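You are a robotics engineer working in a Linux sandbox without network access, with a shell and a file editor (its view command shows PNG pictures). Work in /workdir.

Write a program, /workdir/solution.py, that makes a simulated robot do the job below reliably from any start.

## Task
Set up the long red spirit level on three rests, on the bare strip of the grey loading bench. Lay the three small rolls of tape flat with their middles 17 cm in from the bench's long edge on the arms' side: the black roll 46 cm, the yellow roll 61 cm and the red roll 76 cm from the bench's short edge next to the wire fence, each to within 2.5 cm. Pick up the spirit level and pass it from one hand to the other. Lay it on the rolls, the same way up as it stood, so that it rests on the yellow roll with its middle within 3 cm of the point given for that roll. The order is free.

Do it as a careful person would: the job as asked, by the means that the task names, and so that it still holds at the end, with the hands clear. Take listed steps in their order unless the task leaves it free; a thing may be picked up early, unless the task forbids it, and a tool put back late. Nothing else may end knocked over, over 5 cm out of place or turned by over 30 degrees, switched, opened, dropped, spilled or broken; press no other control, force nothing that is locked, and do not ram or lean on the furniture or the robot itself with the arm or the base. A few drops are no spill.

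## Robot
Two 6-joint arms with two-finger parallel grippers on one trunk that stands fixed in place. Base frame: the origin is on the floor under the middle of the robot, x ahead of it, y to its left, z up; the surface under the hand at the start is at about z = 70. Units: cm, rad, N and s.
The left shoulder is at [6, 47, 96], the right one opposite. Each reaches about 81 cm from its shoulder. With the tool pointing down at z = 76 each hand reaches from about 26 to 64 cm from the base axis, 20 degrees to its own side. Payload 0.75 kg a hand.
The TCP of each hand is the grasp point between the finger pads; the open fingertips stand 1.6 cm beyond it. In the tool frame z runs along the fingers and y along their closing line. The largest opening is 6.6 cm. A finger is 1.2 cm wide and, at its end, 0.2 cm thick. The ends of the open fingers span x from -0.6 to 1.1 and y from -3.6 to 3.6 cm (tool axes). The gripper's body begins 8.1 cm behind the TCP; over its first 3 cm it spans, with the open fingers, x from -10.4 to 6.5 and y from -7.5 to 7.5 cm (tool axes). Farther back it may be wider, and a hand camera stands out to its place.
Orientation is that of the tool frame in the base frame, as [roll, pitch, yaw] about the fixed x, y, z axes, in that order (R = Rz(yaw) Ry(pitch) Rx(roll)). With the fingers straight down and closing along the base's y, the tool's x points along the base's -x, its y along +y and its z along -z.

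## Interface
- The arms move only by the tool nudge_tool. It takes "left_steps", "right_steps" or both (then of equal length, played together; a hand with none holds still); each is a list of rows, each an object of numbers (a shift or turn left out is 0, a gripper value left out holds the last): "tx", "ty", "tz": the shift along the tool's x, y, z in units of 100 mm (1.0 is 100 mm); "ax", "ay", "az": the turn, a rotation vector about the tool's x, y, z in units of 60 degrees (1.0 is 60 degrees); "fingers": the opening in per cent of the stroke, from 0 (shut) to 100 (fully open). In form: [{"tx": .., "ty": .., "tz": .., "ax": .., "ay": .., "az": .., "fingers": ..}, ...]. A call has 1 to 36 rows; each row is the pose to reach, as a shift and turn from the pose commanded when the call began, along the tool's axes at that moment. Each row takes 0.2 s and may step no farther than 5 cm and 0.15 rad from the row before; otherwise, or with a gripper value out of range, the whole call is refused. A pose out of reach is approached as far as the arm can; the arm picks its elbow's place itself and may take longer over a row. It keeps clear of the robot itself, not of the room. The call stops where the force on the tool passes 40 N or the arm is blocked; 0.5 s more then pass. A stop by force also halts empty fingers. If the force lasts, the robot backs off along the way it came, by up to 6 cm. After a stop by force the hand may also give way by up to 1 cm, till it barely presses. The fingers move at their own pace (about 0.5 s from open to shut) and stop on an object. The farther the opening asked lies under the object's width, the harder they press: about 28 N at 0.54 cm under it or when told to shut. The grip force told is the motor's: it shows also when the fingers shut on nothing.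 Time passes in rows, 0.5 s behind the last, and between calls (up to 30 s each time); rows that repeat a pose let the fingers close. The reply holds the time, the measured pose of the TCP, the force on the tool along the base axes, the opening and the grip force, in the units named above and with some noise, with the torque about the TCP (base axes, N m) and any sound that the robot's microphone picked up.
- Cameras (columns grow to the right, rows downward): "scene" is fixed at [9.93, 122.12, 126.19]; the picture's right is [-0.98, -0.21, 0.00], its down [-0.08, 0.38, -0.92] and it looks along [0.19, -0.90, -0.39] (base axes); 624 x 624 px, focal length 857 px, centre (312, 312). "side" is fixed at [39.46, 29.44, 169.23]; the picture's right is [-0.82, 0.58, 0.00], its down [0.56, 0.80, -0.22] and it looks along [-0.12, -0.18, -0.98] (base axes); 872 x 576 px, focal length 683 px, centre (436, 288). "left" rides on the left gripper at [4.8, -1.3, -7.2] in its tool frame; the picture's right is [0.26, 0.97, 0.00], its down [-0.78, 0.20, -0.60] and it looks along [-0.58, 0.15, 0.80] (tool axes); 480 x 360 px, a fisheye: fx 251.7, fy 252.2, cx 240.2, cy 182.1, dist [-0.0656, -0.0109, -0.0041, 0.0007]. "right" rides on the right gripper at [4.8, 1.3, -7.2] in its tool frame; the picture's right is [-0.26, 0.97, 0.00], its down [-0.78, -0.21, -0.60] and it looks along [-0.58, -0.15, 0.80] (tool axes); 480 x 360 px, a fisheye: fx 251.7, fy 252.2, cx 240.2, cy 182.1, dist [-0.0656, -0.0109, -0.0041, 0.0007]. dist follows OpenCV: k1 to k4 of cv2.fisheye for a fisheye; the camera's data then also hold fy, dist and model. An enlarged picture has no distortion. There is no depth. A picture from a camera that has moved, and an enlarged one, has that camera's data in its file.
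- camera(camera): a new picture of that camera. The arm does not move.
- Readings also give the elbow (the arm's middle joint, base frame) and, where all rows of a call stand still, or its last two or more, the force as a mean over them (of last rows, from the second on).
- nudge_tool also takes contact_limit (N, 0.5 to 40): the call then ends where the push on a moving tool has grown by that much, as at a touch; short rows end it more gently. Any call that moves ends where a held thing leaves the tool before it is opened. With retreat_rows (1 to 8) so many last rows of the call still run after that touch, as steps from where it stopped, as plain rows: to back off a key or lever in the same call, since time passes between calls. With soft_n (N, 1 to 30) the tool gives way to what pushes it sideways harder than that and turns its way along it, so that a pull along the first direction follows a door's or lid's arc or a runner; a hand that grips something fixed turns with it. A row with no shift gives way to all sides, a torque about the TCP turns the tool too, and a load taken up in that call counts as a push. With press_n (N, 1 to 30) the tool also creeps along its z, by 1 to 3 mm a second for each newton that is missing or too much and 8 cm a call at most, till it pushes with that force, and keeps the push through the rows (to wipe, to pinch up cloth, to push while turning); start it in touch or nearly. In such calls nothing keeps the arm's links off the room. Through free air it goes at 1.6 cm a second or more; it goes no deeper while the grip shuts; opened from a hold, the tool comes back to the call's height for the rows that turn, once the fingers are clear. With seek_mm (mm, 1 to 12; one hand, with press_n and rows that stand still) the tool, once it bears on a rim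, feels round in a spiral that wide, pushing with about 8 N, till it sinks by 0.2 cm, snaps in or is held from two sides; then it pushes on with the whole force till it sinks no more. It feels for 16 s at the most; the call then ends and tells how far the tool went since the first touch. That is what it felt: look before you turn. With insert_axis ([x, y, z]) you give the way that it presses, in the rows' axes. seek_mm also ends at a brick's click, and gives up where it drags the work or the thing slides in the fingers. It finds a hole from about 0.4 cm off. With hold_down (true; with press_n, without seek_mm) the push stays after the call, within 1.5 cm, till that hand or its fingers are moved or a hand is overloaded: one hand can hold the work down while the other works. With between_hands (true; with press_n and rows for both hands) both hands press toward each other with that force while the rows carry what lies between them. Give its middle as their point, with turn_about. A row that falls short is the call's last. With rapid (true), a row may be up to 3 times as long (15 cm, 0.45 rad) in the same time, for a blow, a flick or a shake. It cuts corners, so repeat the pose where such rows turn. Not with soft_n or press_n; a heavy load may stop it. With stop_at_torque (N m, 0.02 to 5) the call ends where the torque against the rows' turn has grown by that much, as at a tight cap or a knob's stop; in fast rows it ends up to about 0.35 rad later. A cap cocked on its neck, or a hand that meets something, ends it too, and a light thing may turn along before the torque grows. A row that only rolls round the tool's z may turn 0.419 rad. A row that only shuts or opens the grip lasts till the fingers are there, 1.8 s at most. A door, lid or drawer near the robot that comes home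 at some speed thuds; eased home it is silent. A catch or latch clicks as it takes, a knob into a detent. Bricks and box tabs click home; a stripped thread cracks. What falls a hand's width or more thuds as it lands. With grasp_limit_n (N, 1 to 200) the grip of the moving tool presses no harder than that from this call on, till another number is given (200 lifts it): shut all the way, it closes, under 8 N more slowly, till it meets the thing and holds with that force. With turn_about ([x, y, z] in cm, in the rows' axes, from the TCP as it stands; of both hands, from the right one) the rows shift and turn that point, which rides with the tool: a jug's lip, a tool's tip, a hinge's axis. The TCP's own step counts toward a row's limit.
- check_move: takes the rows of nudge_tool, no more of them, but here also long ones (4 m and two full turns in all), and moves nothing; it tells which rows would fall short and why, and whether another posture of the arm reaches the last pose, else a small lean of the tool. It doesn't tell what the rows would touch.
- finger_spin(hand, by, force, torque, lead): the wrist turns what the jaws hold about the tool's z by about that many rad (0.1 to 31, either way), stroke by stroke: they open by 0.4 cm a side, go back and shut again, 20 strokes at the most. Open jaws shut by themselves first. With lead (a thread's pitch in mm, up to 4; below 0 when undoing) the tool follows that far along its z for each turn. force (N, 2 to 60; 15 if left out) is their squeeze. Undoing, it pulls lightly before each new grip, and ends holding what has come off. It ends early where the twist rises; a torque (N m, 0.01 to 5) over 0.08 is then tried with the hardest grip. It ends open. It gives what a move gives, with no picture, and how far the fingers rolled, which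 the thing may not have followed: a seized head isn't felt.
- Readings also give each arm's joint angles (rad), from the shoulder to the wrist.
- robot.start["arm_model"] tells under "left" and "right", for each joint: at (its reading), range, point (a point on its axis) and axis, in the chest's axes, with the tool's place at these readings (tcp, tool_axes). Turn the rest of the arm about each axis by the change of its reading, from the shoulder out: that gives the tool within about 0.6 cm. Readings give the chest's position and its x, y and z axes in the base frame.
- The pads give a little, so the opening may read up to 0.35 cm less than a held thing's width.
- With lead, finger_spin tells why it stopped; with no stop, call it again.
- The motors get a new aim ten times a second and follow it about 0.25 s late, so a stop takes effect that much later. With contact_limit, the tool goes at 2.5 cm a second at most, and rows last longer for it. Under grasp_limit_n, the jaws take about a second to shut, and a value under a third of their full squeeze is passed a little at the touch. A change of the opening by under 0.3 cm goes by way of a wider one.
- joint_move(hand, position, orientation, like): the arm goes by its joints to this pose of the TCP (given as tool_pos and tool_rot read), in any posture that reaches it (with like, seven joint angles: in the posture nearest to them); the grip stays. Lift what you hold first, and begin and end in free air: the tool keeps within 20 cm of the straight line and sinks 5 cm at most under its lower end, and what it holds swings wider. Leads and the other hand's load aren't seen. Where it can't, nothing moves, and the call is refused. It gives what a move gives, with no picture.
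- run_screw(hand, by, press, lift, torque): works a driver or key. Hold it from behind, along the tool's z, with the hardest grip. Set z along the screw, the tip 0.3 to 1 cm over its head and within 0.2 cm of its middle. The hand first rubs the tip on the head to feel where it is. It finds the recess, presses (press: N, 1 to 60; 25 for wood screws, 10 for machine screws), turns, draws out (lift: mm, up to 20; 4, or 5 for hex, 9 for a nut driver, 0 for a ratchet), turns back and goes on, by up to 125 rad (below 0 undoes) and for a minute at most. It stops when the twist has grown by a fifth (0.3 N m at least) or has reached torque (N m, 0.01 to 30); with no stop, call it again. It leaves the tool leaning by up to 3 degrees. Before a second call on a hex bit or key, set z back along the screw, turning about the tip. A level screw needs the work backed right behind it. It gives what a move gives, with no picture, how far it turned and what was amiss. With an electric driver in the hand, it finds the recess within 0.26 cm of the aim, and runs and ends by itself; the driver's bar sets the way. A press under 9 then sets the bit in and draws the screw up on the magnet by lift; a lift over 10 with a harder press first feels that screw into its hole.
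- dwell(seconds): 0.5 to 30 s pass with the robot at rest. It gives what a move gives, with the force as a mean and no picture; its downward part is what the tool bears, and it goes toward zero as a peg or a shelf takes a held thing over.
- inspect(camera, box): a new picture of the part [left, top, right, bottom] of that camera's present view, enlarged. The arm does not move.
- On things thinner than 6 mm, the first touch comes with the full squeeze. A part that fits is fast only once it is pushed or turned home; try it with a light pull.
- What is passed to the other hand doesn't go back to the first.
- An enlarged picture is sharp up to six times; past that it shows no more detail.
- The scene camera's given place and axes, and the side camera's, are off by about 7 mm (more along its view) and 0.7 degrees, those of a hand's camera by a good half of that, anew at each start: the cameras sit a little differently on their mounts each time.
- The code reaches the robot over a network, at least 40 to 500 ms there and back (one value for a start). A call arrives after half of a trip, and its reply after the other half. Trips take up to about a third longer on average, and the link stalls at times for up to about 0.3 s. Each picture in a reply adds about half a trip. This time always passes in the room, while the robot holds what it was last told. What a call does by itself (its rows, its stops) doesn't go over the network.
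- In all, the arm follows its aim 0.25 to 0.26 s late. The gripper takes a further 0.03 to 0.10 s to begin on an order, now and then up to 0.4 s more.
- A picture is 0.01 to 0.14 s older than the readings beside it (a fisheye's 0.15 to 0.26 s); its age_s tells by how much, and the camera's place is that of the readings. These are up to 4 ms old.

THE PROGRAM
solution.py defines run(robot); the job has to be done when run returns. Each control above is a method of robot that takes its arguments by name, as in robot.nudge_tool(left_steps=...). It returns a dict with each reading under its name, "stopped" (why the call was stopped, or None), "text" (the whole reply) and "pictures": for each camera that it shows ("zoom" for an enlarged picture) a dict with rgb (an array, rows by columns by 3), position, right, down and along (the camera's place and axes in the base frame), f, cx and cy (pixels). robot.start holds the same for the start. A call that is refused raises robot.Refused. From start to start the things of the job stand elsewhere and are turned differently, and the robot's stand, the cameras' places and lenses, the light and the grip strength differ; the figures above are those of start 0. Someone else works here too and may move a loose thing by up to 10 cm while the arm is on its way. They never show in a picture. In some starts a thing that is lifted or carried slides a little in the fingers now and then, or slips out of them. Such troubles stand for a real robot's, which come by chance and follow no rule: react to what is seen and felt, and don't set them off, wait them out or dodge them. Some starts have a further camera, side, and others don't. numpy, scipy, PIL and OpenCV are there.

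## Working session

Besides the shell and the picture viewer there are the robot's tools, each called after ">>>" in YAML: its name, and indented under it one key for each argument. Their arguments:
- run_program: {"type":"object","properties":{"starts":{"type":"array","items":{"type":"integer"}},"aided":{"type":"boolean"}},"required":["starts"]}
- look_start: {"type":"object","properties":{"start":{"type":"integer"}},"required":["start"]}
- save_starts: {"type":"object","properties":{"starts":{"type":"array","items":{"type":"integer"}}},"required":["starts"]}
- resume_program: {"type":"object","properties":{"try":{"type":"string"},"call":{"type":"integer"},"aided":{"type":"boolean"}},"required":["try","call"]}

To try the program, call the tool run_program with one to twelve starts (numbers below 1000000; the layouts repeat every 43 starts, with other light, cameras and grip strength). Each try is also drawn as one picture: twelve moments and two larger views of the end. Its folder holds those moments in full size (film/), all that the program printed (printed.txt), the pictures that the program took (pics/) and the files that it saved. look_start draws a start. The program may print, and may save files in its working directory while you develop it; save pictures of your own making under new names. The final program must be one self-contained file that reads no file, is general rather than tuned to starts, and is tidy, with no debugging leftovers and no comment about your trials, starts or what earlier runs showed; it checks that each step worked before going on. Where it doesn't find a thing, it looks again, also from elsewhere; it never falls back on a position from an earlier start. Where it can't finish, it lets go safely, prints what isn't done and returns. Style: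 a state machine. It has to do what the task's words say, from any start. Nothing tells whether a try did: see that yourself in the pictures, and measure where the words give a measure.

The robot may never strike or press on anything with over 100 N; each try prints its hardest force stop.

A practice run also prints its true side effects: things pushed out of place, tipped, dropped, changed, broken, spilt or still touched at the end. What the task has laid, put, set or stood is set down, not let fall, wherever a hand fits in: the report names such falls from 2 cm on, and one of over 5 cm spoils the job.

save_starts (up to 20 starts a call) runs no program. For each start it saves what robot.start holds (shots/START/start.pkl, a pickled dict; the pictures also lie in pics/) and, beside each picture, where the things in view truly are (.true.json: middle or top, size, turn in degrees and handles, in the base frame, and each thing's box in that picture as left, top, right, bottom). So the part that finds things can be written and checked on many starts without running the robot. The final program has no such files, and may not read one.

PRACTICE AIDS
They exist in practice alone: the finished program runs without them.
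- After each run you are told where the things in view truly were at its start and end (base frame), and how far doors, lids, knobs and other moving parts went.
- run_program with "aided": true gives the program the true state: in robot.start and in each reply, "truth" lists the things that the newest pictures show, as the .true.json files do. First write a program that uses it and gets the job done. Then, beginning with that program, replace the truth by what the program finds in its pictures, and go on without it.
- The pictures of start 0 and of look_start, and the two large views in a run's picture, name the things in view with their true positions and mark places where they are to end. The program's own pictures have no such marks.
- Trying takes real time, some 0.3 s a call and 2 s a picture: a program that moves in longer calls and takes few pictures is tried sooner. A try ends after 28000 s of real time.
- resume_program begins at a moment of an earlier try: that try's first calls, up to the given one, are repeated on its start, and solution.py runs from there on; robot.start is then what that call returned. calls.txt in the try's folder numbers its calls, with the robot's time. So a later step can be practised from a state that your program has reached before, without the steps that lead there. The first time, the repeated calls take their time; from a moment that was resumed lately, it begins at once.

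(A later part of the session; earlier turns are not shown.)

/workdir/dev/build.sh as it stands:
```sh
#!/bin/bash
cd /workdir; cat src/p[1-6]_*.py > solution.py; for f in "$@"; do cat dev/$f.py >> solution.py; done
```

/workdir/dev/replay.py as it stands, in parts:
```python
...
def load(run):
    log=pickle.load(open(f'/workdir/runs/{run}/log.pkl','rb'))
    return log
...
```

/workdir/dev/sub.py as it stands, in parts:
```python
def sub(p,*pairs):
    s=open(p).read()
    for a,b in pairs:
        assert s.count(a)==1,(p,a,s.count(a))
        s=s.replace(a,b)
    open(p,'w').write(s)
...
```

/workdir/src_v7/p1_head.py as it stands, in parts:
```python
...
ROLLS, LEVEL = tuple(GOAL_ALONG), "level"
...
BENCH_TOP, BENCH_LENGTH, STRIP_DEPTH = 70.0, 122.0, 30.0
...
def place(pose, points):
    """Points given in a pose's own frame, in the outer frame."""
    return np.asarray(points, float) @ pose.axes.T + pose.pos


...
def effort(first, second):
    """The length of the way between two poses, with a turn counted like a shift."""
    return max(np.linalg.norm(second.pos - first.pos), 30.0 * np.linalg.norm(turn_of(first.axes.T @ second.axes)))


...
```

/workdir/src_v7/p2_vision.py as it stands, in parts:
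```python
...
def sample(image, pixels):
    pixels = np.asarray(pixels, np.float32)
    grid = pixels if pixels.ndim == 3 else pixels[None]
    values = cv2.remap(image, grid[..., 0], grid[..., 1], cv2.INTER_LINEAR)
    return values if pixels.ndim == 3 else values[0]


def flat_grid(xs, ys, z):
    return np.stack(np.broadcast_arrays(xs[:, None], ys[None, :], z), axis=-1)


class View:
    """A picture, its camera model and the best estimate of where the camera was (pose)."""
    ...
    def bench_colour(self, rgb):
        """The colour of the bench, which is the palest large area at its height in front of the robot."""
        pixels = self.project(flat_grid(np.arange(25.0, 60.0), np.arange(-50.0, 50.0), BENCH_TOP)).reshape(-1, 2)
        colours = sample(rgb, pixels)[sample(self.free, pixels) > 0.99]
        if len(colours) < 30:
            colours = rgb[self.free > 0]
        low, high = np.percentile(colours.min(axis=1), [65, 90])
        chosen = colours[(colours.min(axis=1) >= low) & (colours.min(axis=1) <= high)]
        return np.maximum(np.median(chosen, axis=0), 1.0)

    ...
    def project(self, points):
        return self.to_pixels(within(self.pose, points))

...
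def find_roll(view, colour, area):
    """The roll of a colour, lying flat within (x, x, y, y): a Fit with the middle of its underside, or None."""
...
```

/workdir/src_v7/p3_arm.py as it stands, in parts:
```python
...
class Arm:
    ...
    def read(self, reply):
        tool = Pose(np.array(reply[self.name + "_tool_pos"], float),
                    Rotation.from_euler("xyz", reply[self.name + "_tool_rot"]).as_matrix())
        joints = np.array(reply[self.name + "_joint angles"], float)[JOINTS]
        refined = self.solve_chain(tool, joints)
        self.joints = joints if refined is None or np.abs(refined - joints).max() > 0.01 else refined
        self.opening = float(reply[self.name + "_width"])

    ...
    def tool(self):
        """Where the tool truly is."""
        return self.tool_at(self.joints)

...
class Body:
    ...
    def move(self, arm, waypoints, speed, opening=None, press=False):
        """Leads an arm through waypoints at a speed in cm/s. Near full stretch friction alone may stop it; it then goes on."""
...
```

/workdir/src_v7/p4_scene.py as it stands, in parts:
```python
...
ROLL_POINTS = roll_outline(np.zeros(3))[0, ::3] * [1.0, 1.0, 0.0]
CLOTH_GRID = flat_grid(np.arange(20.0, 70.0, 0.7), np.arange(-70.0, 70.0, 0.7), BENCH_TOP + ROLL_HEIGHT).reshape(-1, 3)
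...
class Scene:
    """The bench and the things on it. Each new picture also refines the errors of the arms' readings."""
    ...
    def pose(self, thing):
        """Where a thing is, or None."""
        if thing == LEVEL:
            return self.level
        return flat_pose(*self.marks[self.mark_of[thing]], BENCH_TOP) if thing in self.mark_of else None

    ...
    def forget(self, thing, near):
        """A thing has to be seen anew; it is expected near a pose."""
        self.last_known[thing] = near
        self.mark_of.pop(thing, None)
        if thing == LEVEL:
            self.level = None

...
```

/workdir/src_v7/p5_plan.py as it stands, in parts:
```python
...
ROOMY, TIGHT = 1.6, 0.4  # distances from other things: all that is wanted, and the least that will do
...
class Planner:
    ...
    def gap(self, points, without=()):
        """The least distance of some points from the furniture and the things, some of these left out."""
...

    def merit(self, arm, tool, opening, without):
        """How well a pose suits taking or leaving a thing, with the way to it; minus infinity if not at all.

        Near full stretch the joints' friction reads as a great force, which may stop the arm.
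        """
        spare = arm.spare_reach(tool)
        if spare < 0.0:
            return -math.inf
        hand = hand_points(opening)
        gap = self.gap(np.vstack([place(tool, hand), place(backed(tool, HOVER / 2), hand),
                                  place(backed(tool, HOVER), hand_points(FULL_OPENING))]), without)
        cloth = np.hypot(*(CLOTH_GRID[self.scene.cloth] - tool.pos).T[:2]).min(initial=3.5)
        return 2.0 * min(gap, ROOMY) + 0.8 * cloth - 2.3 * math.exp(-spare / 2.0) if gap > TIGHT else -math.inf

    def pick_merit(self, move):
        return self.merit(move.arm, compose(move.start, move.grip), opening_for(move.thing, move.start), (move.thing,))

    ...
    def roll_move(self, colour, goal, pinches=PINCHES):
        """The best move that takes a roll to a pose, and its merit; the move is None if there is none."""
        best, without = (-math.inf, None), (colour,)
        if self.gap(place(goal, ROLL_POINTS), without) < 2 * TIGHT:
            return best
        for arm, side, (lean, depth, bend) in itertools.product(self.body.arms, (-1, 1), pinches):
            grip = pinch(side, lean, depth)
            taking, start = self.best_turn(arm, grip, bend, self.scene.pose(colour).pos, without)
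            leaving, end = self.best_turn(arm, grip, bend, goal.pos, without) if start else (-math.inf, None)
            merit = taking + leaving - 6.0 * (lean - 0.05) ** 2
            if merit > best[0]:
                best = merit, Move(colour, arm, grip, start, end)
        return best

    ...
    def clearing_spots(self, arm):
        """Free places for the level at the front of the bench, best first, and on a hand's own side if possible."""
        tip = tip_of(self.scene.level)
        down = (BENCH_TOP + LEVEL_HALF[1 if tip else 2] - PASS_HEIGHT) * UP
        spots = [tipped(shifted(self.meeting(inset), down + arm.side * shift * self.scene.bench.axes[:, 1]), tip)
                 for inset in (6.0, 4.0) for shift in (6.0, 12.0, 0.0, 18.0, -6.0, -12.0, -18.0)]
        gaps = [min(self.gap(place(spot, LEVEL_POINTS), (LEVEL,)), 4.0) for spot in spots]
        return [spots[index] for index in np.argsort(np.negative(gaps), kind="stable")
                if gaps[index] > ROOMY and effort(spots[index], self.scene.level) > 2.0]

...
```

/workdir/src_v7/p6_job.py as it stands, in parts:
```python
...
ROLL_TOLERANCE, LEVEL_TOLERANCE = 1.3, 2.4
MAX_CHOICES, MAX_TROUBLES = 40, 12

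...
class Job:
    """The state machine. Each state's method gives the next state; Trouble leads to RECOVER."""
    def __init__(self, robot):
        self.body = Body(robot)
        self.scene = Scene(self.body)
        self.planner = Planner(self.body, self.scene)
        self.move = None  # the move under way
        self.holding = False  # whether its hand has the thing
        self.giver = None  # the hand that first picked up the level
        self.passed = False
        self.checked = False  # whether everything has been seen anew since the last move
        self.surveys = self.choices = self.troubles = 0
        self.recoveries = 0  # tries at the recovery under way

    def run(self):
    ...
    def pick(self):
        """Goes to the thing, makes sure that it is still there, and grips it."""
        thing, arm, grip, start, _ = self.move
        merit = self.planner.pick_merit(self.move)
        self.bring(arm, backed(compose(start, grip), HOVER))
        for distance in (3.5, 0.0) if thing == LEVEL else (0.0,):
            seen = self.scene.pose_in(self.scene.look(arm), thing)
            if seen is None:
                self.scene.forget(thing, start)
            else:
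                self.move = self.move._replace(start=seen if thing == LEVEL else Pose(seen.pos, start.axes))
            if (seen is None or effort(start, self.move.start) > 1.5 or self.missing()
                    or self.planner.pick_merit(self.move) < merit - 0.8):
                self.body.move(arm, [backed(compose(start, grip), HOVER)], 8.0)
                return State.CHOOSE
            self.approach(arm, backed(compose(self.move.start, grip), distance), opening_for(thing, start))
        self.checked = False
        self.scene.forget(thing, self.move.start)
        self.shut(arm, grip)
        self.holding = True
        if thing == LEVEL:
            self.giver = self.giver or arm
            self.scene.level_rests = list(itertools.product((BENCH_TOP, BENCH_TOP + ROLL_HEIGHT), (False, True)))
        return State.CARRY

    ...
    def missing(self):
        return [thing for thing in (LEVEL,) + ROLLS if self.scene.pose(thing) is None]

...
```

View /workdir/my/pics.png

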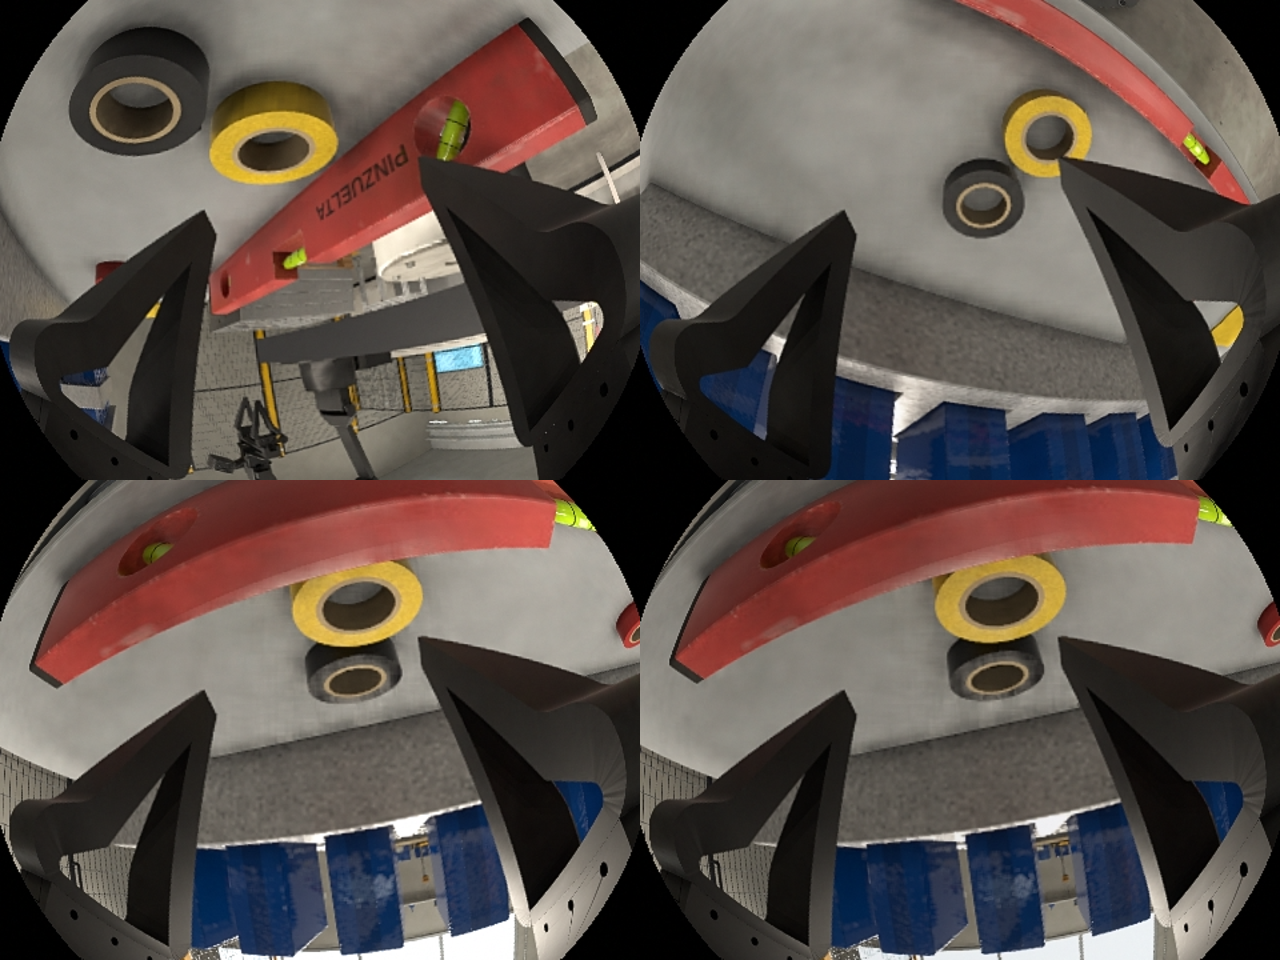

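```bash
cd /workdir && cat > /tmp/dbg.py <<'EOF'
import sys,json,glob
exec(''.join(open(f).read() for f in sorted(glob.glob('src/p[1-6]_*.py'))))
from PIL import Image
np.set_printoptions(precision=2,suppress=True,linewidth=200)
_fo=fit_outline
def fit_outline(*a):
    f=_fo(*a); print('    fit',a[3].pos,f.pose.pos,'%.2f'%f.support,f.count); return f
for n in('083','092','088','150'):
    b=f'runs/027_start27885/pics/{n}_right'; p=json.load(open(b+'.json')); p['rgb']=np.array(Image.open(b+'.png').convert('RGB'))
    v=View(p); print(n,'bench colour',v.bench_colour(p['rgb'].astype(np.float32)),p['rgb'][40,230],p['rgb'][150,60])
    for c in('yellow','black'):
        print('  ',c); f=find_roll(v,c,(33,67,-60,70)); print('   ->',f and f.pose.pos)
EOF
python3 /tmp/dbg.py; dev/build.sh rec trace
```

```text
083 bench colour [145.9   97.16  83.92] [144 140 130] [154 151 142]
   yellow
    fit [44.8 -6.  70. ] [45.89 -8.   71.12] 0.79 38
   -> [45.89 -8.   71.12]
   black
   -> None
092 bench colour [146.59  98.83  88.89] [144 141 130] [149 146 138]
   yellow
    fit [45.2 -6.8 70. ] [45.75 -7.97 70.99] 0.79 38
   -> [45.75 -7.97 70.99]
   black
   -> None
088 bench colour [141.12 137.4  128.09] [151 146 137] [125 123 115]
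   yellow
    fit [45.6 -7.8 70. ] [45.53 -8.03 70.58] 0.73 35
   -> [45.53 -8.03 70.58]
   black
    fit [ 52.6 -10.   70. ] [ 52.48 -10.15  70.38] 1.00 48
   -> [ 52.48 -10.15  70.38]
150 bench colour [166.75 163.07 154.08] [153  73  65] [151 147 138]
   yellow
    fit [45.2 -9.8 70. ] [45.76 -9.83 69.76] 0.38 18
    fit [ 43.2 -14.2  70. ] [ 43.2 -14.2  70. ] 0.00 0
    fit [44.2 -5.2 70. ] [44.93 -4.62 69.79] 0.12 6
   -> None
   black
    fit [ 51.4 -11.8  70. ] [ 52.01 -11.84  69.64] 0.71 34
   -> [ 52.01 -11.84  69.64]
```

>>> resume_program:
  try: "runs/027_start27885"
  call: 71
  aided: true

```text
start 27885: the program ran to its end; ended at 370 s after 135 calls; force stops 0; side effects: none; picture: runs/028_start27885/film.png
truly, at the start (base frame, cm): insulating tape middle [56.1, 37.0, 70.9], turned -91.0 degrees; loading bench bare strip top [49.5, 5.0, 70.0], turned 90.0 degrees; insulating tape middle [48.9, -19.8, 70.9], turned -92.0 degrees; insulating tape middle [45.3, -8.5, 70.9], turned -111.0 degrees; spirit level middle [38.7, 0.7, 72.6], turned 90.0 degrees; battery cell middle [78.3, -13.6, 84.7], turned 90.0 degrees; battery cell middle [78.2, 23.7, 84.7], turned 90.0 degrees; battery cell middle [78.2, 11.3, 84.7], turned 90.0 degrees; battery cell middle [78.3, -26.2, 84.7], turned 90.0 degrees; battery cell middle [78.3, -1.2, 84.7], turned 90.0 degrees; microfibre cloth middle [49.8, 51.8, 70.3], its own corners [[40.5, 61.6, 70.3], [39.9, 43.0, 70.3], [58.5, 42.3, 70.3], [59.1, 60.9, 70.3]], 100% lying open; battery cell middle [78.3, 36.2, 84.7], turned 90.0 degrees
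truly, at the end (base frame, cm): insulating tape middle [52.6, 19.9, 70.9], turned -93.0 degrees; loading bench bare strip top [49.5, 5.0, 70.0], turned 90.0 degrees; insulating tape middle [52.4, -9.8, 70.9], turned -100.0 degrees; insulating tape middle [52.7, 4.6, 70.9], turned -171.0 degrees; spirit level middle [52.8, 4.7, 74.5], turned 90.0 degrees; microfibre cloth middle [49.8, 51.8, 70.3], its own corners [[40.5, 61.6, 70.3], [39.9, 43.0, 70.3], [58.5, 42.3, 70.3], [59.1, 60.9, 70.3]], 100% lying open
Done: the level rests on the three rolls.
```

```bash
cd /workdir && sed -n '1,16p' runs/028_start27885/notes.txt | cut -c1-200; grep -n "def find_level" -A48 src/p2_vision.py
```

```text
[30] t157 SURVEY -> CHOOSE bench[ 35.02 -56.58  70.  ] -0.95 edges[12, 2] b[ 53.1 -10.9  70. ] y[45.9 -9.4 70. ] r[53.9 18.7 70. ] l[39.8 -0.1 72.5] left[-0.3  0.1 -0.4  3.7 -3.4  0.9] right[ 0.   0.1
[30] t157 CHOOSE -> PICK yellow right lean0.65 h135>84 from[45.9 -9.4 70. ] to[50.   4.2 70. ] merit4.5 
[33]    look right y[45.8 -9.4 70. ] l[39.  -0.1 72.6] yaw89.0 tip0.0 [] | T[52.6,19.9,70.9] T[52.4,-9.8,70.9] T[45.3,-8.5,70.9] L[38.7,0.7,72.6] y90.0 t0
[34] t185 PICK -> CHOOSE w6.60 F0.0 held[ 49.5 -12.7  77.6] T[52.6,19.9,70.9] T[52.4,-9.8,70.9] T[45.3,-8.5,70.9] L[38.7,0.7,72.6] y90.0 t0
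[34] t185 CHOOSE -> FIND  
[37]    look right b[ 53.1 -10.8  70. ] y[45.9 -9.4 70. ] l[39.5 -0.  72.6] yaw89.0 tip0.0 [0] | T[52.6,19.9,70.9] T[52.4,-9.8,70.9] T[45.3,-8.5,70.9] L[38.7,0.7,72.6] y90.0 t0
[37] t191 FIND -> CHOOSE  T[52.6,19.9,70.9] T[52.4,-9.8,70.9] T[45.3,-8.5,70.9] L[38.7,0.7,72.6] y90.0 t0
[37] t191 CHOOSE -> PICK yellow right lean0.55 h135>72 from[45.9 -9.4 70. ] to[50.   4.2 70. ] merit4.5 
[40]    look right y[45.9 -9.3 70. ] l[39.2 -0.1 72.6] yaw89.1 tip0.0 [] | T[52.6,19.9,70.9] T[52.4,-9.8,70.9] T[45.3,-8.5,70.9] L[38.7,0.7,72.6] y90.0 t0
[42]    settle [-0.14  0.03 -0.11] lead [ 0.09 -0.15 -0.99] F [-17.7, -10.5, 6.6] spare5.0
[46]    settle [-0.07 -0.15 -0.08] lead [ 0.13 -0.3  -1.13] F [-19.3, -11.4, 6.1] spare5.0
[47] t209 PICK -> CARRY w1.63 F33.0 held[45.9 -9.4 69.9] T[52.6,19.9,70.9] T[52.4,-9.8,70.9] T[45.2,-8.7,71.0] L[38.7,0.7,72.6] y90.0 t0
[50]    settle [0.05 0.06 0.19] lead [ 0.19 -0.03 -1.1 ] F [-17.0, -11.2, 6.1] spare5.4
[51] t219 CARRY -> LAY w1.62 F32.9 held[50.3  4.5 73.7] T[52.6,19.9,70.9] T[52.4,-9.8,70.9] T[49.2,5.3,74.6] tilt2 L[38.7,0.7,72.6] y90.0 t0
[58]    look right y[50.5  4.5 70. ] r[53.8 19.  70. ] l[39.5 -0.  72.6] yaw89.1 tip0.0 [] | T[52.6,19.9,70.9] T[52.4,-9.8,70.9] T[49.6,5.5,70.9] L[38.7,0.7,72.6] y90.0 t0
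[58] t228 LAY -> CHOOSE  T[52.6,19.9,70.9] T[52.4,-9.8,70.9] T[49.6,5.5,70.9] L[38.7,0.7,72.6] y90.0 t0
267:def find_level(view, area, near, base, lying):
268-    """The level on a surface at the height base, standing or else lying on a side: a Fit, or None."""
269-    step = 0.3
270-    height, width = 2 * LEVEL_HALF[[1, 2] if lying else [2, 1]]
271-    xs, ys = np.arange(area[0], area[1], step), np.arange(area[2], area[3], step)
272-    red = ((view.redness > 0.22) * view.free).astype(np.float32)
273-    solid = np.logical_and.reduce([sample(red, view.project(flat_grid(xs, ys, base + part * height))) > 0.5
274-                                   for part in (0.1, 0.5, 0.9)])
275-    cells = flat_grid(xs, ys, base)[solid][:, :2]
276-    if len(cells) * step ** 2 < 6 * width:
277-        return None
278-    bands = []
279-    for yaw in np.radians(np.arange(0.0, 180.0, 1.0)):
280-        across = cells @ [-math.sin(yaw), math.cos(yaw)]
281-        counts = np.convolve(np.bincount(((across - across.min()) / step).astype(int)), np.ones(round(width / step)))
282-        bands.append((counts.max(), yaw, across.min() + (counts.argmax() + 1) * step - width / 2))
283-    _, yaw, across = max(bands)
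284-    line = flat_pose(-across * math.sin(yaw), across * math.cos(yaw), base + height / 2, yaw)
285-    tips = (-math.pi / 2, math.pi / 2) if lying else (0.0,)
286-    _, guess = max((centre_level(view, tipped(line, tip), near) for tip in tips), key=lambda option: option[0])
287-    return fit_level(view, guess, [0.4, 0.03, 1.5, 0.0, 0.1, 0.002] if lying else [0.4, 1.5, 0.05, 0.0, 0.002, 0.1])
288-
289-
290-def level_likeness(first, second, level):
291-    """How alike two pictures show the middle of the level that their own hand holds, from 0 to 1."""
292-    face = tipped(level, -tip_of(level))
293-    pixels = second.project(place(face, flat_grid(np.arange(-4.0, 4.0, 0.1), np.arange(-3.0, 3.0, 0.1), 1.5)))
294-    reds = [ramp(sample(view.redness, pixels), 0.08, 0.16) for view in (first, second)]
295-    return np.minimum(*reds).sum() / max(np.maximum(*reds).sum(), 1.0)
296-
297-
298-def bench_begins(view, edge, along, across):
299-    """How surely the bench begins at each point of a grid round an edge, which has the bench toward its y."""
300-    outer, inner = (view.project(place(edge, flat_grid(along, across + side, 0.0))) for side in (-0.5, 0.5))
301-    usable = (sample(view.plain, outer) > 0.99) & (sample(view.plain, inner) > 0.99)
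302-    pale = sample(view.pale, inner)
303-    return usable * ramp(pale - sample(view.pale, outer), 0.04, 0.16) * ramp(pale, 0.6, 0.8)
304-
305-
306-def find_bench_edge(view, edge, length, slack):
307-    """Pixels of one of the bench's edges, or None. The edge runs along the pose's x; the bench lies toward its y."""
308-    step = 0.25
309-    along, across = np.arange(1.0, length - 1.0, 0.5), np.arange(-slack - 0.5, slack + 0.6, step)
310-    rise = bench_begins(view, edge, along, across)
311-    rows, columns = np.nonzero(rise)
312-    if len(rows) < 20:
313-        return None
314-    lines = []
315-    for slope in np.arange(-1.0, 1.001, 0.025) * min(0.16, 0.02 * slack):
```

```bash
cd /workdir && cat > /tmp/bc.py <<'EOF'
import sys,json,glob
exec(''.join(open(f).read() for f in sorted(glob.glob('src/p[1-6]_*.py'))))
from PIL import Image
np.set_printoptions(precision=2,suppress=True,linewidth=200)
def new(v,rgb):
    pixels = v.project(flat_grid(np.arange(25.0, 60.0), np.arange(-50.0, 50.0), BENCH_TOP)).reshape(-1, 2)
    usable = v.free * (np.ptp(rgb, axis=2) < 0.3 * rgb.max(axis=2))
    colours = sample(rgb, pixels)[sample(usable, pixels) > 0.99]; n=len(colours)
    if len(colours) < 30: colours = rgb[usable > 0]
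    low, high = np.percentile(colours.min(axis=1), [65, 90])
    chosen = colours[(colours.min(axis=1) >= low) & (colours.min(axis=1) <= high)]
    return np.maximum(np.median(chosen, axis=0), 1.0),n
out=[]
for d in sorted(glob.glob('runs/02[0147]_start*')):
    rows=[]
    for f in sorted(glob.glob(d+'/pics/*_[lr]*.png'))[2:]:
        p=json.load(open(f[:-3]+'json')); p['rgb']=np.array(Image.open(f).convert('RGB')); v=View(p); rgb=cv2.GaussianBlur(p['rgb'].astype(np.float32),(0,0),0.7)
        a=v.bench_colour(rgb); b,n=new(v,rgb); out.append((f,a,b,n))
pickle=__import__('pickle'); pickle.dump(out,open('/tmp/bc.pkl','wb'))
A=np.array([o[1] for o in out]); B=np.array([o[2] for o in out]); sat=lambda X:np.ptp(X,axis=1)/X.max(axis=1)
print(len(out),'sat old',np.percentile(sat(A),[50,90,99,100]),'new',np.percentile(sat(B),[50,90,99,100]))
D=np.abs(B/A-1).max(axis=1); print('diff',np.percentile(D,[50,90,99,100]), 'bright',np.percentile(B.min(axis=1),[0,1,10,50,90,99,100]))
for i in np.argsort(-D)[:40:2]: print(out[i][0][5:],A[i].round(),B[i].round(),out[i][3])
EOF
python3 /tmp/bc.py
```

```text
1294 sat old [0.06 0.13 0.4  0.62] new [0.05 0.12 0.18 0.19]
diff [0.01 0.07 0.51 1.16] bright [101.72 110.82 127.76 156.89 190.   238.79 254.66]
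024_start1001/pics/028_left.png [166. 143.  63.] [158. 146. 136.] 2028
027_start27885/pics/228_right.png [131.  74.  65.] [134. 130. 122.] 1142
027_start27885/pics/197_right.png [143.  86.  73.] [146. 142. 133.] 1167
027_start27885/pics/158_right.png [139.  85.  73.] [142. 138. 130.] 1159
027_start27885/pics/083_right.png [145.  95.  82.] [151. 147. 139.] 1172
027_start27885/pics/118_right.png [146.  95.  85.] [144. 140. 131.] 1191
027_start27885/pics/134_right.png [149.  98.  88.] [147. 143. 134.] 1193
027_start27885/pics/101_right.png [124.  83.  75.] [124. 120. 112.] 1174
027_start35847/pics/027_left.png [230. 234. 154.] [221. 223. 230.] 2278
021_start341/pics/028_left.png [103. 100.  93.] [133. 132. 129.] 2215
020_start336/pics/112_right.png [132. 123. 119.] [167. 165. 163.] 378
024_start12109/pics/027_left.png [170. 176. 127.] [160. 164. 169.] 2420
027_start24684/pics/027_left.png [228. 226. 173.] [224. 223. 218.] 2504
021_start349/pics/115_right.png [136. 132. 118.] [155. 155. 146.] 832
020_start337/pics/112_right.png [118. 115. 117.] [131. 134. 144.] 392
024_start10088/pics/021_left.png [178. 159. 136.] [169. 169. 166.] 2651
027_start24684/pics/141_right.png [151. 141. 127.] [163. 161. 153.] 813
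024_start5033/pics/114_right.png [137. 126. 108.] [150. 143. 130.] 775
024_start10088/pics/027_left.png [192. 184. 155.] [187. 188. 185.] 2382
021_start336/pics/114_right.png [175. 161. 153.] [187. 184. 181.] 642
```

```bash
cd /workdir && cat dev/rolls.py; ls runs/*/views.pkl | wc -l; head -c 1500 dev/rests.py
```

```text
# runs the roll finder over the stored pictures and sets it against the truth
import sys,os,pickle,glob; exec(''.join(open(f).read() for f in sorted(glob.glob('src/p[1-6]_*.py'))))
from multiprocessing import Pool
np.set_printoptions(linewidth=200,suppress=True,precision=2)
def view_of(o):
    p=o['pic']; v=View({**p,'rgb':cv2.imdecode(p['rgb'],1)}); v.pose=Pose(*o['pose'])
    v.free=np.unpackbits(o['free'])[:v.free.size].reshape(v.free.shape).astype(np.float32); return v
def colour_stats(v,fit):
    a=np.arange(36)*math.pi/18; ring=np.column_stack([np.cos(a),np.sin(a),0*a])
    pts=np.vstack([fit.pose.pos+r*ring+ROLL_HEIGHT*UP for r in (2.3,2.55,2.8)]); ok=v.sees(pts)
    if not ok.any(): return [0,0,0,0,0,0]
    px=v.project(pts)[ok]; t=sample(v.tone,px)
    return [ok.mean(),*np.median(t,axis=0),np.median(sample(v.redness,px)),np.median(sample(v.yellowness,px))]
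def one(f):
    res=[]
    for o in pickle.load(open(f,'rb')):
        if o['follow']: continue
        T=[t for t in o['truth'] or [] if t['name']=='insulating tape']
        if len(T)!=3: res.append((o['run'],o['i'],None,None,None,None,None,None)); continue
        v=view_of(o)
        for c,t in zip(('red','black','yellow'),T):
            fit=find_roll(v,c,o['area']); true=np.array([*t['centre'][:2],70.0]); d=np.linalg.norm(true-v.pose.pos)
            vis=v.sees(true+ROLL_POINTS).mean()
            if fit is None: res.append((o['run'],o['i'],c,None,d,vis,None,None)); continue
            s=fit.pose.pos-v.pose.pos; spot=v.pose.pos+s*(70-v.pose.pos[2])/s[2]
            res.append((o['run'],o['i'],c,apart(spot,true),np.linalg.norm(s),vis,(fit.support,fit.count,fit.pose.pos[2]-70),colour_stats(v,fit)))
    return res
if __name__=='__main__':
    with Pool(2) as p: R=sum(p.map(one,sorted(glob.glob('runs/*/v3.pkl')),1),[])
    pickle.dump(R,open('my/rolls.pkl','wb'))
    print('no truth',sum(r[2] is None for r in R))
    for c in ROLLS:
        A=[r for r in R if r[2]==c]; good=[r for r in A if r[3] is not None and r[3]<2.5]; bad=[r for r in A if r[3] is not None and r[3]>=2.5]
        miss=[r for r in A if r[3] is None and r[5]==1 and r[4]<30]
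        print(c,'good',len(good),'bad',len(bad),'missed though in full view',[(r[0],r[1],round(r[4])) for r in miss])
        print('  stats pct',*[np.percentile([r[7] for r in good],q,axis=0) for q in (0,1,50,99,100)],sep='\n     ')
        for r in bad: print('  BAD',r[0],r[1],'%.1f d%.0f'%(r[3],r[4]),np.array(r[6]),np.array(r[7]))
8
# the four ways that the level may rest, fitted to each stored picture after the survey
import sys,pickle,glob; exec(open('dev/follows.py').read().split("def one")[0])
def one(f):
    res=[]
    for n,o in enumerate(pickle.load(open(f,'rb'))):
        lv=[t for t in o['truth'] if t['name']=='spirit level']
        if o['follow'] or not lv or (n<12 and n%3): continue
        t=lv[0]; v=view_of(o); fits=[]
        for base,lying in itertools.product((70.0,71.9),(False,True)):
            fit=find_level(v,o['area'],np.array(t['centre']),base,lying); fits.append(fit and (tuple(fit.pose),fit.support,fit.count))
        res.append(dict(run=o['run'],i=o['i'],t=t,fits=fits,cam=v.pose.pos,rolls=[x['centre'] for x in o['truth'] if x['name']=='insulating tape']))
    return res
if __name__=='__main__':
    with Pool(2) as p: R=sum(p.map(one,sorted(glob.glob('runs/*/v3.pkl')),1),[])
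    pickle.dump(R,open('my/rests.pkl','wb')); print(len(R))
```

```bash
cd /workdir && (timeout 280 python3 dev/rolls.py | grep -v '^     \|stats' | cut -c1-500) ; python3 - <<'EOF'
exec(open('dev/sub.py').read())
sub('src/p2_vision.py',('''which is the palest large area at its height in front of the robot."""''','''which is the palest large grey area at its height in front of the robot."""'''),
('''        colours = sample(rgb, pixels)[sample(self.free, pixels) > 0.99]
''','''        grey = self.free * (np.ptp(rgb, axis=2) < 0.3 * rgb.max(axis=2))
        colours = sample(rgb, pixels)[sample(grey, pixels) > 0.99]
'''))
sub('src/p5_plan.py',('if self.gap(place(goal, ROLL_POINTS), without) < 2 * TIGHT:','if self.gap(place(goal, ROLL_POINTS), without) < ROOMY:'))
sub('src/p6_job.py',('''        """Goes to the thing, makes sure that it is still there, and grips it."""
        thing, arm, grip, start, _ = self.move
        merit = self.planner.pick_merit(self.move)
''','''        """Goes to the thing, makes sure that it is still there, and grips it.

        The view from so close may hide things. Once it has sent the hand away twice, the looks from elsewhere count more.
        """
        thing, arm, grip, start, _ = self.move
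        wary = self.retreats < 2
        most_shift, least_merit = (1.5, self.planner.pick_merit(self.move) - 0.8) if wary else (3.0, -math.inf)
'''),
('''            if (seen is None or effort(start, self.move.start) > 1.5 or self.missing()
                    or self.planner.pick_merit(self.move) < merit - 0.8):
''','''            if ((wary and self.missing()) or effort(start, self.move.start) > most_shift
                    or self.planner.pick_merit(self.move) <= least_merit):
                self.retreats += 1
'''),
('''        self.checked = False
        self.scene.forget(thing, self.move.start)
''','''        self.checked, self.retreats = False, 0
        self.scene.forget(thing, self.move.start)
'''),
('''        self.recoveries = 0  # tries at the recovery under way
''','''        self.retreats = 0  # how often a hand has turned back from a thing since the last grip
        self.recoveries = 0  # tries at the recovery under way
'''))
EOF
echo NEW; timeout 280 python3 dev/rolls.py | grep -v '^     \|stats' | cut -c1-500
```

```text
no truth 0
black good 607 bad 0 missed though in full view [('017_start269', 138, 19)]
yellow good 718 bad 1 missed though in full view []
  BAD 019_start321 146 66.4 d93 [ 0.67 18.    1.27] [0.61 0.83 0.66 0.25 0.1  0.41]
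red good 564 bad 0 missed though in full view []
NEW
no truth 0
black good 607 bad 0 missed though in full view [('017_start269', 138, 19)]
yellow good 718 bad 1 missed though in full view []
  BAD 019_start321 146 66.4 d93 [ 0.67 18.    1.27] [0.61 0.82 0.65 0.25 0.11 0.41]
red good 564 bad 0 missed though in full view []
```

```bash
cd /workdir && python3 dev/fake.py $(seq 0 21) > /tmp/n1.txt & cd /workdir && python3 dev/fake.py $(seq 22 42) > /tmp/n2.txt; wait; cd /workdir; cat /tmp/n1.txt /tmp/n2.txt > /tmp/new.txt; diff <(sed 's/cpu[0-9.]*//' /tmp/old.txt) <(sed 's/cpu[0-9.]*//' /tmp/new.txt); grep -c OK /tmp/new.txt
cat > dev/e9.py <<'EOF'


# ---- experiment: the close look before a grip never shows the thing
_pose_in0=Scene.pose_in; _pick0=Job.pick
def _pick(job):
    Scene.pose_in=lambda s,shot,thing: None
    try: return _pick0(job)
    finally: Scene.pose_in=_pose_in0
Job.pick=_pick
EOF
dev/build.sh rec trace e9
```

```text
25c25
< 24 rL l0.00 -18>-37 m6.0 sp29/14 | bR l0.00 39>57 m6.0 sp28/8 | yL l0.25 -66>-49 m5.6 sp3/9 | lL l0.48 90>90 m6.0 to[17.  56.   7.1] off3.7 roll0 sp28/10 | lay l0.48 off-3.7 shift0.0 sp9.8/6.2 | OK t199 c70 p23  q5 0.32 dq 0.19 short 0
---
> 24 rL l0.00 -18>-37 m6.0 sp29/14 | yL l0.25 -66>-49 m5.6 sp3/9 | bR l0.00 39>57 m6.0 sp28/8 | lL l0.48 90>90 m6.0 to[17.  56.   7.1] off3.7 roll0 sp28/10 | lay l0.48 off-3.7 shift0.0 sp9.8/6.2 | OK t196 c70 p23  q5 0.32 dq 0.19 short 0
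31c31
< 30 bR l0.10 18>30 m6.0 sp10/8 | rL l0.25 -18>-27 m6.0 sp14/5 | yR l0.35 36>54 m5.9 sp8/4 | lL l0.48 90>90 m6.0 to[15.5 63.5  7.1] off3.7 roll0 sp13/2 | lay l0.48 off-3.7 shift0.0 sp4.8/4.9 | OK t202 c71 p23  q5 0.50 dq 0.18 short 0
---
> 30 rL l0.25 -18>-27 m6.0 sp14/5 | yR l0.35 36>54 m5.9 sp8/4 | bR l0.10 18>30 m6.0 sp10/8 | lL l0.48 90>90 m6.0 to[15.5 63.5  7.1] off3.7 roll0 sp13/2 | lay l0.48 off-3.7 shift0.0 sp4.8/4.9 | OK t198 c70 p23  q5 0.50 dq 0.18 short 0
36c36
< 35 bR l0.10 36>38 m6.0 sp19/9 | rL l0.10 -34>-38 m6.0 sp10/9 | yR l0.25 23>72 m6.0 sp13/2 | lR l0.48 -90>-90 m6.0 off-3.7 roll0 sp22/6 | lay l0.48 off3.7 shift0.0 sp6.1/6.0 | OK t198 c70 p23  q5 0.36 dq 0.17 short 0
---
> 35 rL l0.10 -34>-38 m6.0 sp10/9 | yR l0.35 46>37 m6.0 sp16/4 | bR l0.10 36>38 m6.0 sp19/9 | lR l0.48 -90>-90 m6.0 off-3.7 roll0 sp22/6 | lay l0.48 off3.7 shift0.0 sp6.1/6.0 | OK t191 c69 p23  q5 0.31 dq 0.17 short 0
43
```

>>> run_program:
  starts: [27885,401]
  aided: true

```text
start 27885: the program ran to its end; ended at 446 s after 249 calls; force stops 0; side effects: none; picture: runs/029_start27885/film.png
truly, at the start (base frame, cm): insulating tape middle [56.1, 37.0, 70.9], turned -91.0 degrees; loading bench bare strip top [49.5, 5.0, 70.0], turned 90.0 degrees; insulating tape middle [48.9, -19.8, 70.9], turned -92.0 degrees; insulating tape middle [45.3, -8.5, 70.9], turned -111.0 degrees; spirit level middle [38.7, 0.7, 72.6], turned 90.0 degrees; battery cell middle [78.3, -13.6, 84.7], turned 90.0 degrees; battery cell middle [78.2, 23.7, 84.7], turned 90.0 degrees; battery cell middle [78.2, 11.3, 84.7], turned 90.0 degrees; battery cell middle [78.3, -26.2, 84.7], turned 90.0 degrees; battery cell middle [78.3, -1.2, 84.7], turned 90.0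 degrees; microfibre cloth middle [49.8, 51.8, 70.3], its own corners [[40.5, 61.6, 70.3], [39.9, 43.0, 70.3], [58.5, 42.3, 70.3], [59.1, 60.9, 70.3]], 100% lying open; battery cell middle [78.3, 36.2, 84.7], turned 90.0 degrees
truly, at the end (base frame, cm): insulating tape middle [52.4, 19.8, 70.9], turned -93.0 degrees; loading bench bare strip top [49.5, 5.0, 70.0], turned 90.0 degrees; insulating tape middle [52.3, -9.6, 70.9], turned -72.0 degrees; insulating tape middle [52.7, 4.6, 70.9], turned -135.0 degrees; spirit level middle [52.1, 5.0, 74.5], turned 90.0 degrees; microfibre cloth middle [49.8, 51.8, 70.3], its own corners [[40.5, 61.6, 70.3], [39.9, 43.0, 70.3], [58.5, 42.3, 70.3], [59.1, 60.9, 70.3]], 100% lying open
CARRY: stopped in row 8 (right hand): the held thing left the tool; the commanded pose is now the measured one
Done: the level rests on the three rolls.

start 401: the program ran to its end; ended at 650 s after 338 calls; force stops 0; side effects: none; picture: runs/029_start401/film.png
truly, at the start (base frame, cm): insulating tape middle [42.6, 7.3, 70.9], turned -174.0 degrees; loading bench bare strip top [44.5, -5.0, 70.0], turned 90.0 degrees; insulating tape middle [33.3, -35.7, 70.9], turned -47.0 degrees; insulating tape middle [39.8, -7.0, 70.9], turned -164.0 degrees; spirit level middle [33.1, -6.9, 72.6], turned 90.0 degrees; battery cell middle [73.2, 1.3, 84.7], turned 90.0 degrees; battery cell middle [73.2, 13.7, 84.7], turned 90.0 degrees; battery cell middle [73.3, -23.6, 84.7], turned 90.0 degrees; battery cell middle [73.3, -36.2, 84.7], turned 90.0 degrees; battery cell middle [73.3, -11.2, 84.7], turned 90.0 degrees; battery cell middle [73.3, 26.2, 84.7], turned 90.0 degrees; battery cell middle [73.3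, -48.6, 84.7], turned 90.0 degrees; microfibre cloth middle [44.8, 41.8, 70.3], its own corners [[35.5, 51.6, 70.3], [34.9, 33.0, 70.3], [53.5, 32.3, 70.3], [54.1, 50.9, 70.3]], 100% lying open
truly, at the end (base frame, cm): insulating tape middle [47.2, 9.9, 70.9], turned -164.0 degrees; loading bench bare strip top [44.5, -5.0, 70.0], turned 90.0 degrees; insulating tape middle [47.4, -19.4, 70.9], turned -17.0 degrees; insulating tape middle [47.2, -4.5, 70.9], turned -110.0 degrees; spirit level middle [35.4, 12.6, 72.7], turned 91.0 degrees; microfibre cloth middle [44.8, 41.8, 70.3], its own corners [[35.5, 51.6, 70.3], [35.3, 33.5, 70.1], [53.5, 32.3, 70.3], [54.1, 50.9, 70.3]], 100% lying open; battery cell middle [73.3, 38.6, 84.7], turned 90.0 degrees
CARRY: the right hand doesn't hold the thing: its fingers are 0.0 cm apart
RECOVER: stopped in row 1 (right hand): the held thing left the tool; the commanded pose is now the measured one
Not done: the level is not in its place
```

```bash
cd /workdir && grep -v "settle\|look\|CHOOSE -> FIND\|FIND -> CHOOSE\|PICK -> CHOOSE" runs/029_start401/notes.txt | sed 's/T\[[^]]*\]//g' | cut -c1-150 | tail -42; grep -c "CHOOSE ->" runs/029_start401/notes.txt; tail -7 runs/029_start401/notes.txt | cut -c1-220
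```

```text
[81] t136 PICK -> CARRY w1.30 F31.0 held[43.3  7.1 70.1]  tilt1   L[33.1,-6.9,72.6] y90.0 t0
[83] t140 CARRY -> LAY w1.29 F31.0 held[47.5 10.  72.3]  tilt2   L[33.1,-6.9,72.6] y90.0 t0
[91] t151 LAY -> CHOOSE     L[33.1,-6.9,72.6] y90.0 t0
[91] t151 CHOOSE -> PICK yellow right lean0.25 h49>34 from[40.3 -7.1 70. ] to[47.6 -4.9 70. ] merit6.0 
[99] t166 CHOOSE -> PICK yellow right lean0.25 h49>34 from[40.4 -7.1 70. ] to[47.5 -4.9 70. ] merit6.0 
[106] t175 CHOOSE -> PICK yellow right lean0.25 h49>34 from[40.3 -7.1 70. ] to[47.5 -4.9 70. ] merit6.0 
[112] t185 PICK -> CARRY w1.35 F31.6 held[40.3 -7.1 70. ]    L[33.1,-6.9,72.6] y90.0 t0
[114] t189 CARRY -> LAY w1.34 F30.8 held[47.6 -5.1 72.1]    L[33.1,-6.9,72.6] y90.0 t0
[122] t201 LAY -> CHOOSE     L[33.1,-6.9,72.6] y90.0 t0
[122] t201 CHOOSE -> PICK level left lean0.48 h90>90 from[33.7 -7.  72.5] to[47.5 -0.  77.1] merit6.0 
[130] t223 CHOOSE -> PICK level left lean0.48 h90>90 from[33.8 -6.7 72.5] to[47.5 -0.  77.1] merit6.0 
[137] t242 CHOOSE -> PICK level left lean0.48 h90>90 from[33.8 -6.8 72.5] to[47.5 -0.  77.1] merit6.0 
[146] t261 PICK -> CARRY w2.17 F31.1 held[33.8 -7.  72.8]    L[33.3,-6.9,72.6] y90.0 t0
[152] t270 CARRY -> PASS w2.17 F30.7 held[47.5  0.  77.1]    L[47.0,0.0,76.9] y89.0 t1
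[155]    follow right [47.64 -0.02 77.16] shift [-0.04  0.01  0.02] turn [ 1.21 -0.85 -0.64] |    L[47.2,0.0,76.9] y89.0 t1
[164] t293 HAND_OVER -> CARRY w2.15 F30.9 held[47.8 -0.1 77. ]    L[47.3,0.0,76.8] y90.0 t0
[165] t295 CARRY -> LAY w2.15 F30.6 held[47.7 -5.  77. ]    L[47.1,-4.9,76.9] y90.0 t1
[173] t307 LAY -> CHOOSE     L[47.3,-4.7,74.5] y90.0 t0
[173] t307 CHOOSE -> PICK level right lean0.48 h-90>-90 from[47.8 -4.8 74.5] to[34.5 12.  72.6] merit6.0 
[180] t322 CHOOSE -> PICK level right lean0.48 h-90>-90 from[48.  -4.9 74.4] to[34.6 12.  72.6] merit6.0 
[187] t340 CHOOSE -> PICK level right lean0.48 h-90>-90 from[48.  -4.9 74.4] to[34.6 12.  72.6] merit6.0 
[196] t359 PICK -> CARRY w2.18 F31.0 held[48.1 -4.8 74.4]    L[47.6,-4.6,74.5] y90.0 t0
[202] t369 CARRY -> LAY w2.18 F30.7 held[34.7 11.8 76.9]    L[34.1,11.9,77.1] y91.0 t0
[211] t383 LAY -> CHOOSE     L[34.0,12.5,72.7] y90.0 t6
[229] t426 CHOOSE -> PICK yellow right lean0.25 h9>57 from[ 42.6 -12.   70. ] to[47.5 -4.9 70. ] merit6.0 
[237] t441 CHOOSE -> PICK yellow right lean0.25 h9>57 from[ 42.8 -12.   70. ] to[47.5 -4.9 70. ] merit6.0 
[244] t452 CHOOSE -> PICK yellow right lean0.25 h9>57 from[ 42.7 -12.   70. ] to[47.5 -4.9 70. ] merit6.0 
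[250] t462 PICK -> CARRY w1.35 F30.4 held[ 43.  -11.9  70. ]    L[34.0,12.5,72.7] y90.0 t6
[252] t469 CARRY -> LAY w1.33 F30.8 held[47.6 -5.  72.1]    tilt1 L[34.0,12.5,72.7] y90.0 t6
[260] t480 LAY -> CHOOSE     L[34.0,12.5,72.7] y90.0 t6
[260] t480 CHOOSE -> PICK level right lean0.57 h-90>-90 from[35.1 11.9 72.6] to[47.5 -4.9 74.5] merit4.5 
[275] t516 CHOOSE -> PICK level right lean0.57 h-90>-90 from[34.4 12.7 72.5] to[47.5 -4.8 74.5] merit5.2 
[299] t578 CHOOSE -> PICK level right lean0.57 h-90>-90 from[35.  12.  72.6] to[47.5 -4.8 74.5] merit5.9 
[310] t598 PICK -> CARRY w2.19 F31.0 held[34.9 12.1 72.4]    L[34.4,12.5,72.7] y90.0 t1
[313] carry TROUBLE the right hand doesn't hold the thing: its fingers are 0.0 cm apart
[314] STOPPED stopped in row 1 (right hand): the held thing left the tool; the commanded pose is now the measured one
[314] recover TROUBLE stopped in row 1 (right hand): the held thing left the tool; the commanded pose is now the measured one
[320] t611 RECOVER -> CHOOSE     L[35.4,12.6,72.7] y91.0 t0
[320] t611 CHOOSE -> PICK level right lean0.57 h-89>-90 from[35.8 12.6 72.7] to[47.5 -4.8 74.5] merit5.9 
[328] t625 CHOOSE -> PICK level right lean0.57 h-89>-90 from[36.  13.1 72.6] to[47.5 -4.8 74.5] merit5.9 
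[337] t646 CHOOSE -> FINISH  
[338] t650 FINISH -> END bench[ 30.56 -65.86  70.  ] 0.05 edges[54, 4] b[ 47.8 -19.4  70. ] y[47.8 -4.6 70. ] r[47.8  9.9 70. ] l[36.  13.1 72.6] left
41
[332]    look right  yaw91.0 tip0.0 [0] | T[47.2,9.9,70.9] T[47.4,-19.4,70.9] T[47.2,-4.5,70.9] L[35.4,12.6,72.7] y91.0 t0
[333] t637 PICK -> CHOOSE w6.63 F0.1 held[36.2  8.7 79.3] T[47.2,9.9,70.9] T[47.4,-19.4,70.9] T[47.2,-4.5,70.9] L[35.4,12.6,72.7] y91.0 t0
[333] t637 CHOOSE -> FIND  
[337]    look left y[47.8 -4.7 70. ] r[47.8  9.9 70. ] l[36.  13.1 72.6] yaw90.7 tip0.0 [0] | T[47.2,9.9,70.9] T[47.4,-19.4,70.9] T[47.2,-4.5,70.9] L[35.4,12.6,72.7] y91.0 t0
[337] t646 FIND -> CHOOSE  T[47.2,9.9,70.9] T[47.4,-19.4,70.9] T[47.2,-4.5,70.9] L[35.4,12.6,72.7] y91.0 t0
[337] t646 CHOOSE -> FINISH  
[338] t650 FINISH -> END bench[ 30.56 -65.86  70.  ] 0.05 edges[54, 4] b[ 47.8 -19.4  70. ] y[47.8 -4.6 70. ] r[47.8  9.9 70. ] l[36.  13.1 72.6] left[-0.8 -0.4  0.3  2.1 -1.   1.5] right[ 0.5  0.1 -0.3 -1.6 -1.   0.8] T
```

```bash
cd /workdir && python3 - <<'EOF'
exec(open('dev/sub.py').read())
sub('src/p6_job.py',('MAX_CHOICES, MAX_TROUBLES = 40, 12','MAX_CHOICES, MAX_TROUBLES = 70, 12'))
sub('src/p5_plan.py',('''    def merit(self, arm, tool, opening, without):''','''    def off_the_cloth(self, points):
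        """The least distance of some points from the cloth in the horizontal plane, up to a few cm."""
        return np.linalg.norm(CLOTH_GRID[self.scene.cloth, None, :2] - points[:, :2], axis=2).min(initial=3.5)

    def merit(self, arm, tool, opening, without):'''),
('''        cloth = np.hypot(*(CLOTH_GRID[self.scene.cloth] - tool.pos).T[:2]).min(initial=3.5)
''','''        cloth = self.off_the_cloth(tool.pos[None])
'''),
('''        gaps = [min(self.gap(place(spot, LEVEL_POINTS), (LEVEL,)), 4.0) for spot in spots]
''','''        gaps = [min(self.gap(points, (LEVEL,)), ROOMY + 0.1 + self.off_the_cloth(points), 4.0)
                for points in (place(spot, LEVEL_POINTS) for spot in spots)]
'''))
EOF
cat dev/fuzz.py; (python3 dev/fuzz.py 11 30 > /tmp/f1.txt & python3 dev/fuzz.py 12 30 > /tmp/f2.txt; wait); cat /tmp/f1.txt /tmp/f2.txt | grep -c OK; cat /tmp/f1.txt /tmp/f2.txt | grep -v OK | cut -c1-400
```

```text
# random displacements of one thing by up to 10 cm, on the saved layouts
import sys,copy
src=open('dev/fake.py').read().split("if __name__")[0]; exec(src)
seed=int(sys.argv[1]); rng=np.random.default_rng(seed)
for k in range(int(sys.argv[2])):
    l=copy.deepcopy(L[rng.integers(43)]); edge=l['xc']-14.5
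    for _ in range(1000):
        m=copy.deepcopy(l); i=rng.integers(4); a=rng.uniform(0,6.283); d=rng.uniform(3,10); sh=d*np.array([math.cos(a),math.sin(a)])
        if i<3: m['rolls'][i]=(np.array(m['rolls'][i])+sh).tolist()
        else: m['level'][:2]=(np.array(m['level'][:2])+sh).tolist(); m['yaw']+=rng.uniform(-15,15)
        lv=flat_pose(*m['level'],math.radians(m['yaw'])); R=np.array(m['rolls'])
        ok=all(edge+2<r[0]<edge+26 for r in R) and all(apart(R[a],R[b])>7 for a,b in((0,1),(0,2),(1,2)))
        ok&=all(outside(*(np.abs(within(lv,[[*r,72]]))-LEVEL_HALF).T)>3.6 for r in R) and edge+0.8<m['level'][0] and place(lv,LEVEL_CORNERS)[:,0].max()<edge+29
        if l['cloth']: ok&=all(np.abs(r-l['cloth'][:2]).max()>10 or np.allclose(r,o) for r,o in zip(R,l['rolls']))
        if ok: break
    m['tag']=f"{'byrL'[i]}{sh}"; sys.stdout.write(f"{m['tag']} edge{edge} yc{m['yc']} R{R.ravel()} L{np.array(m['level'][:2])} {m['yaw']:.0f} :: "); play(m)
60
```

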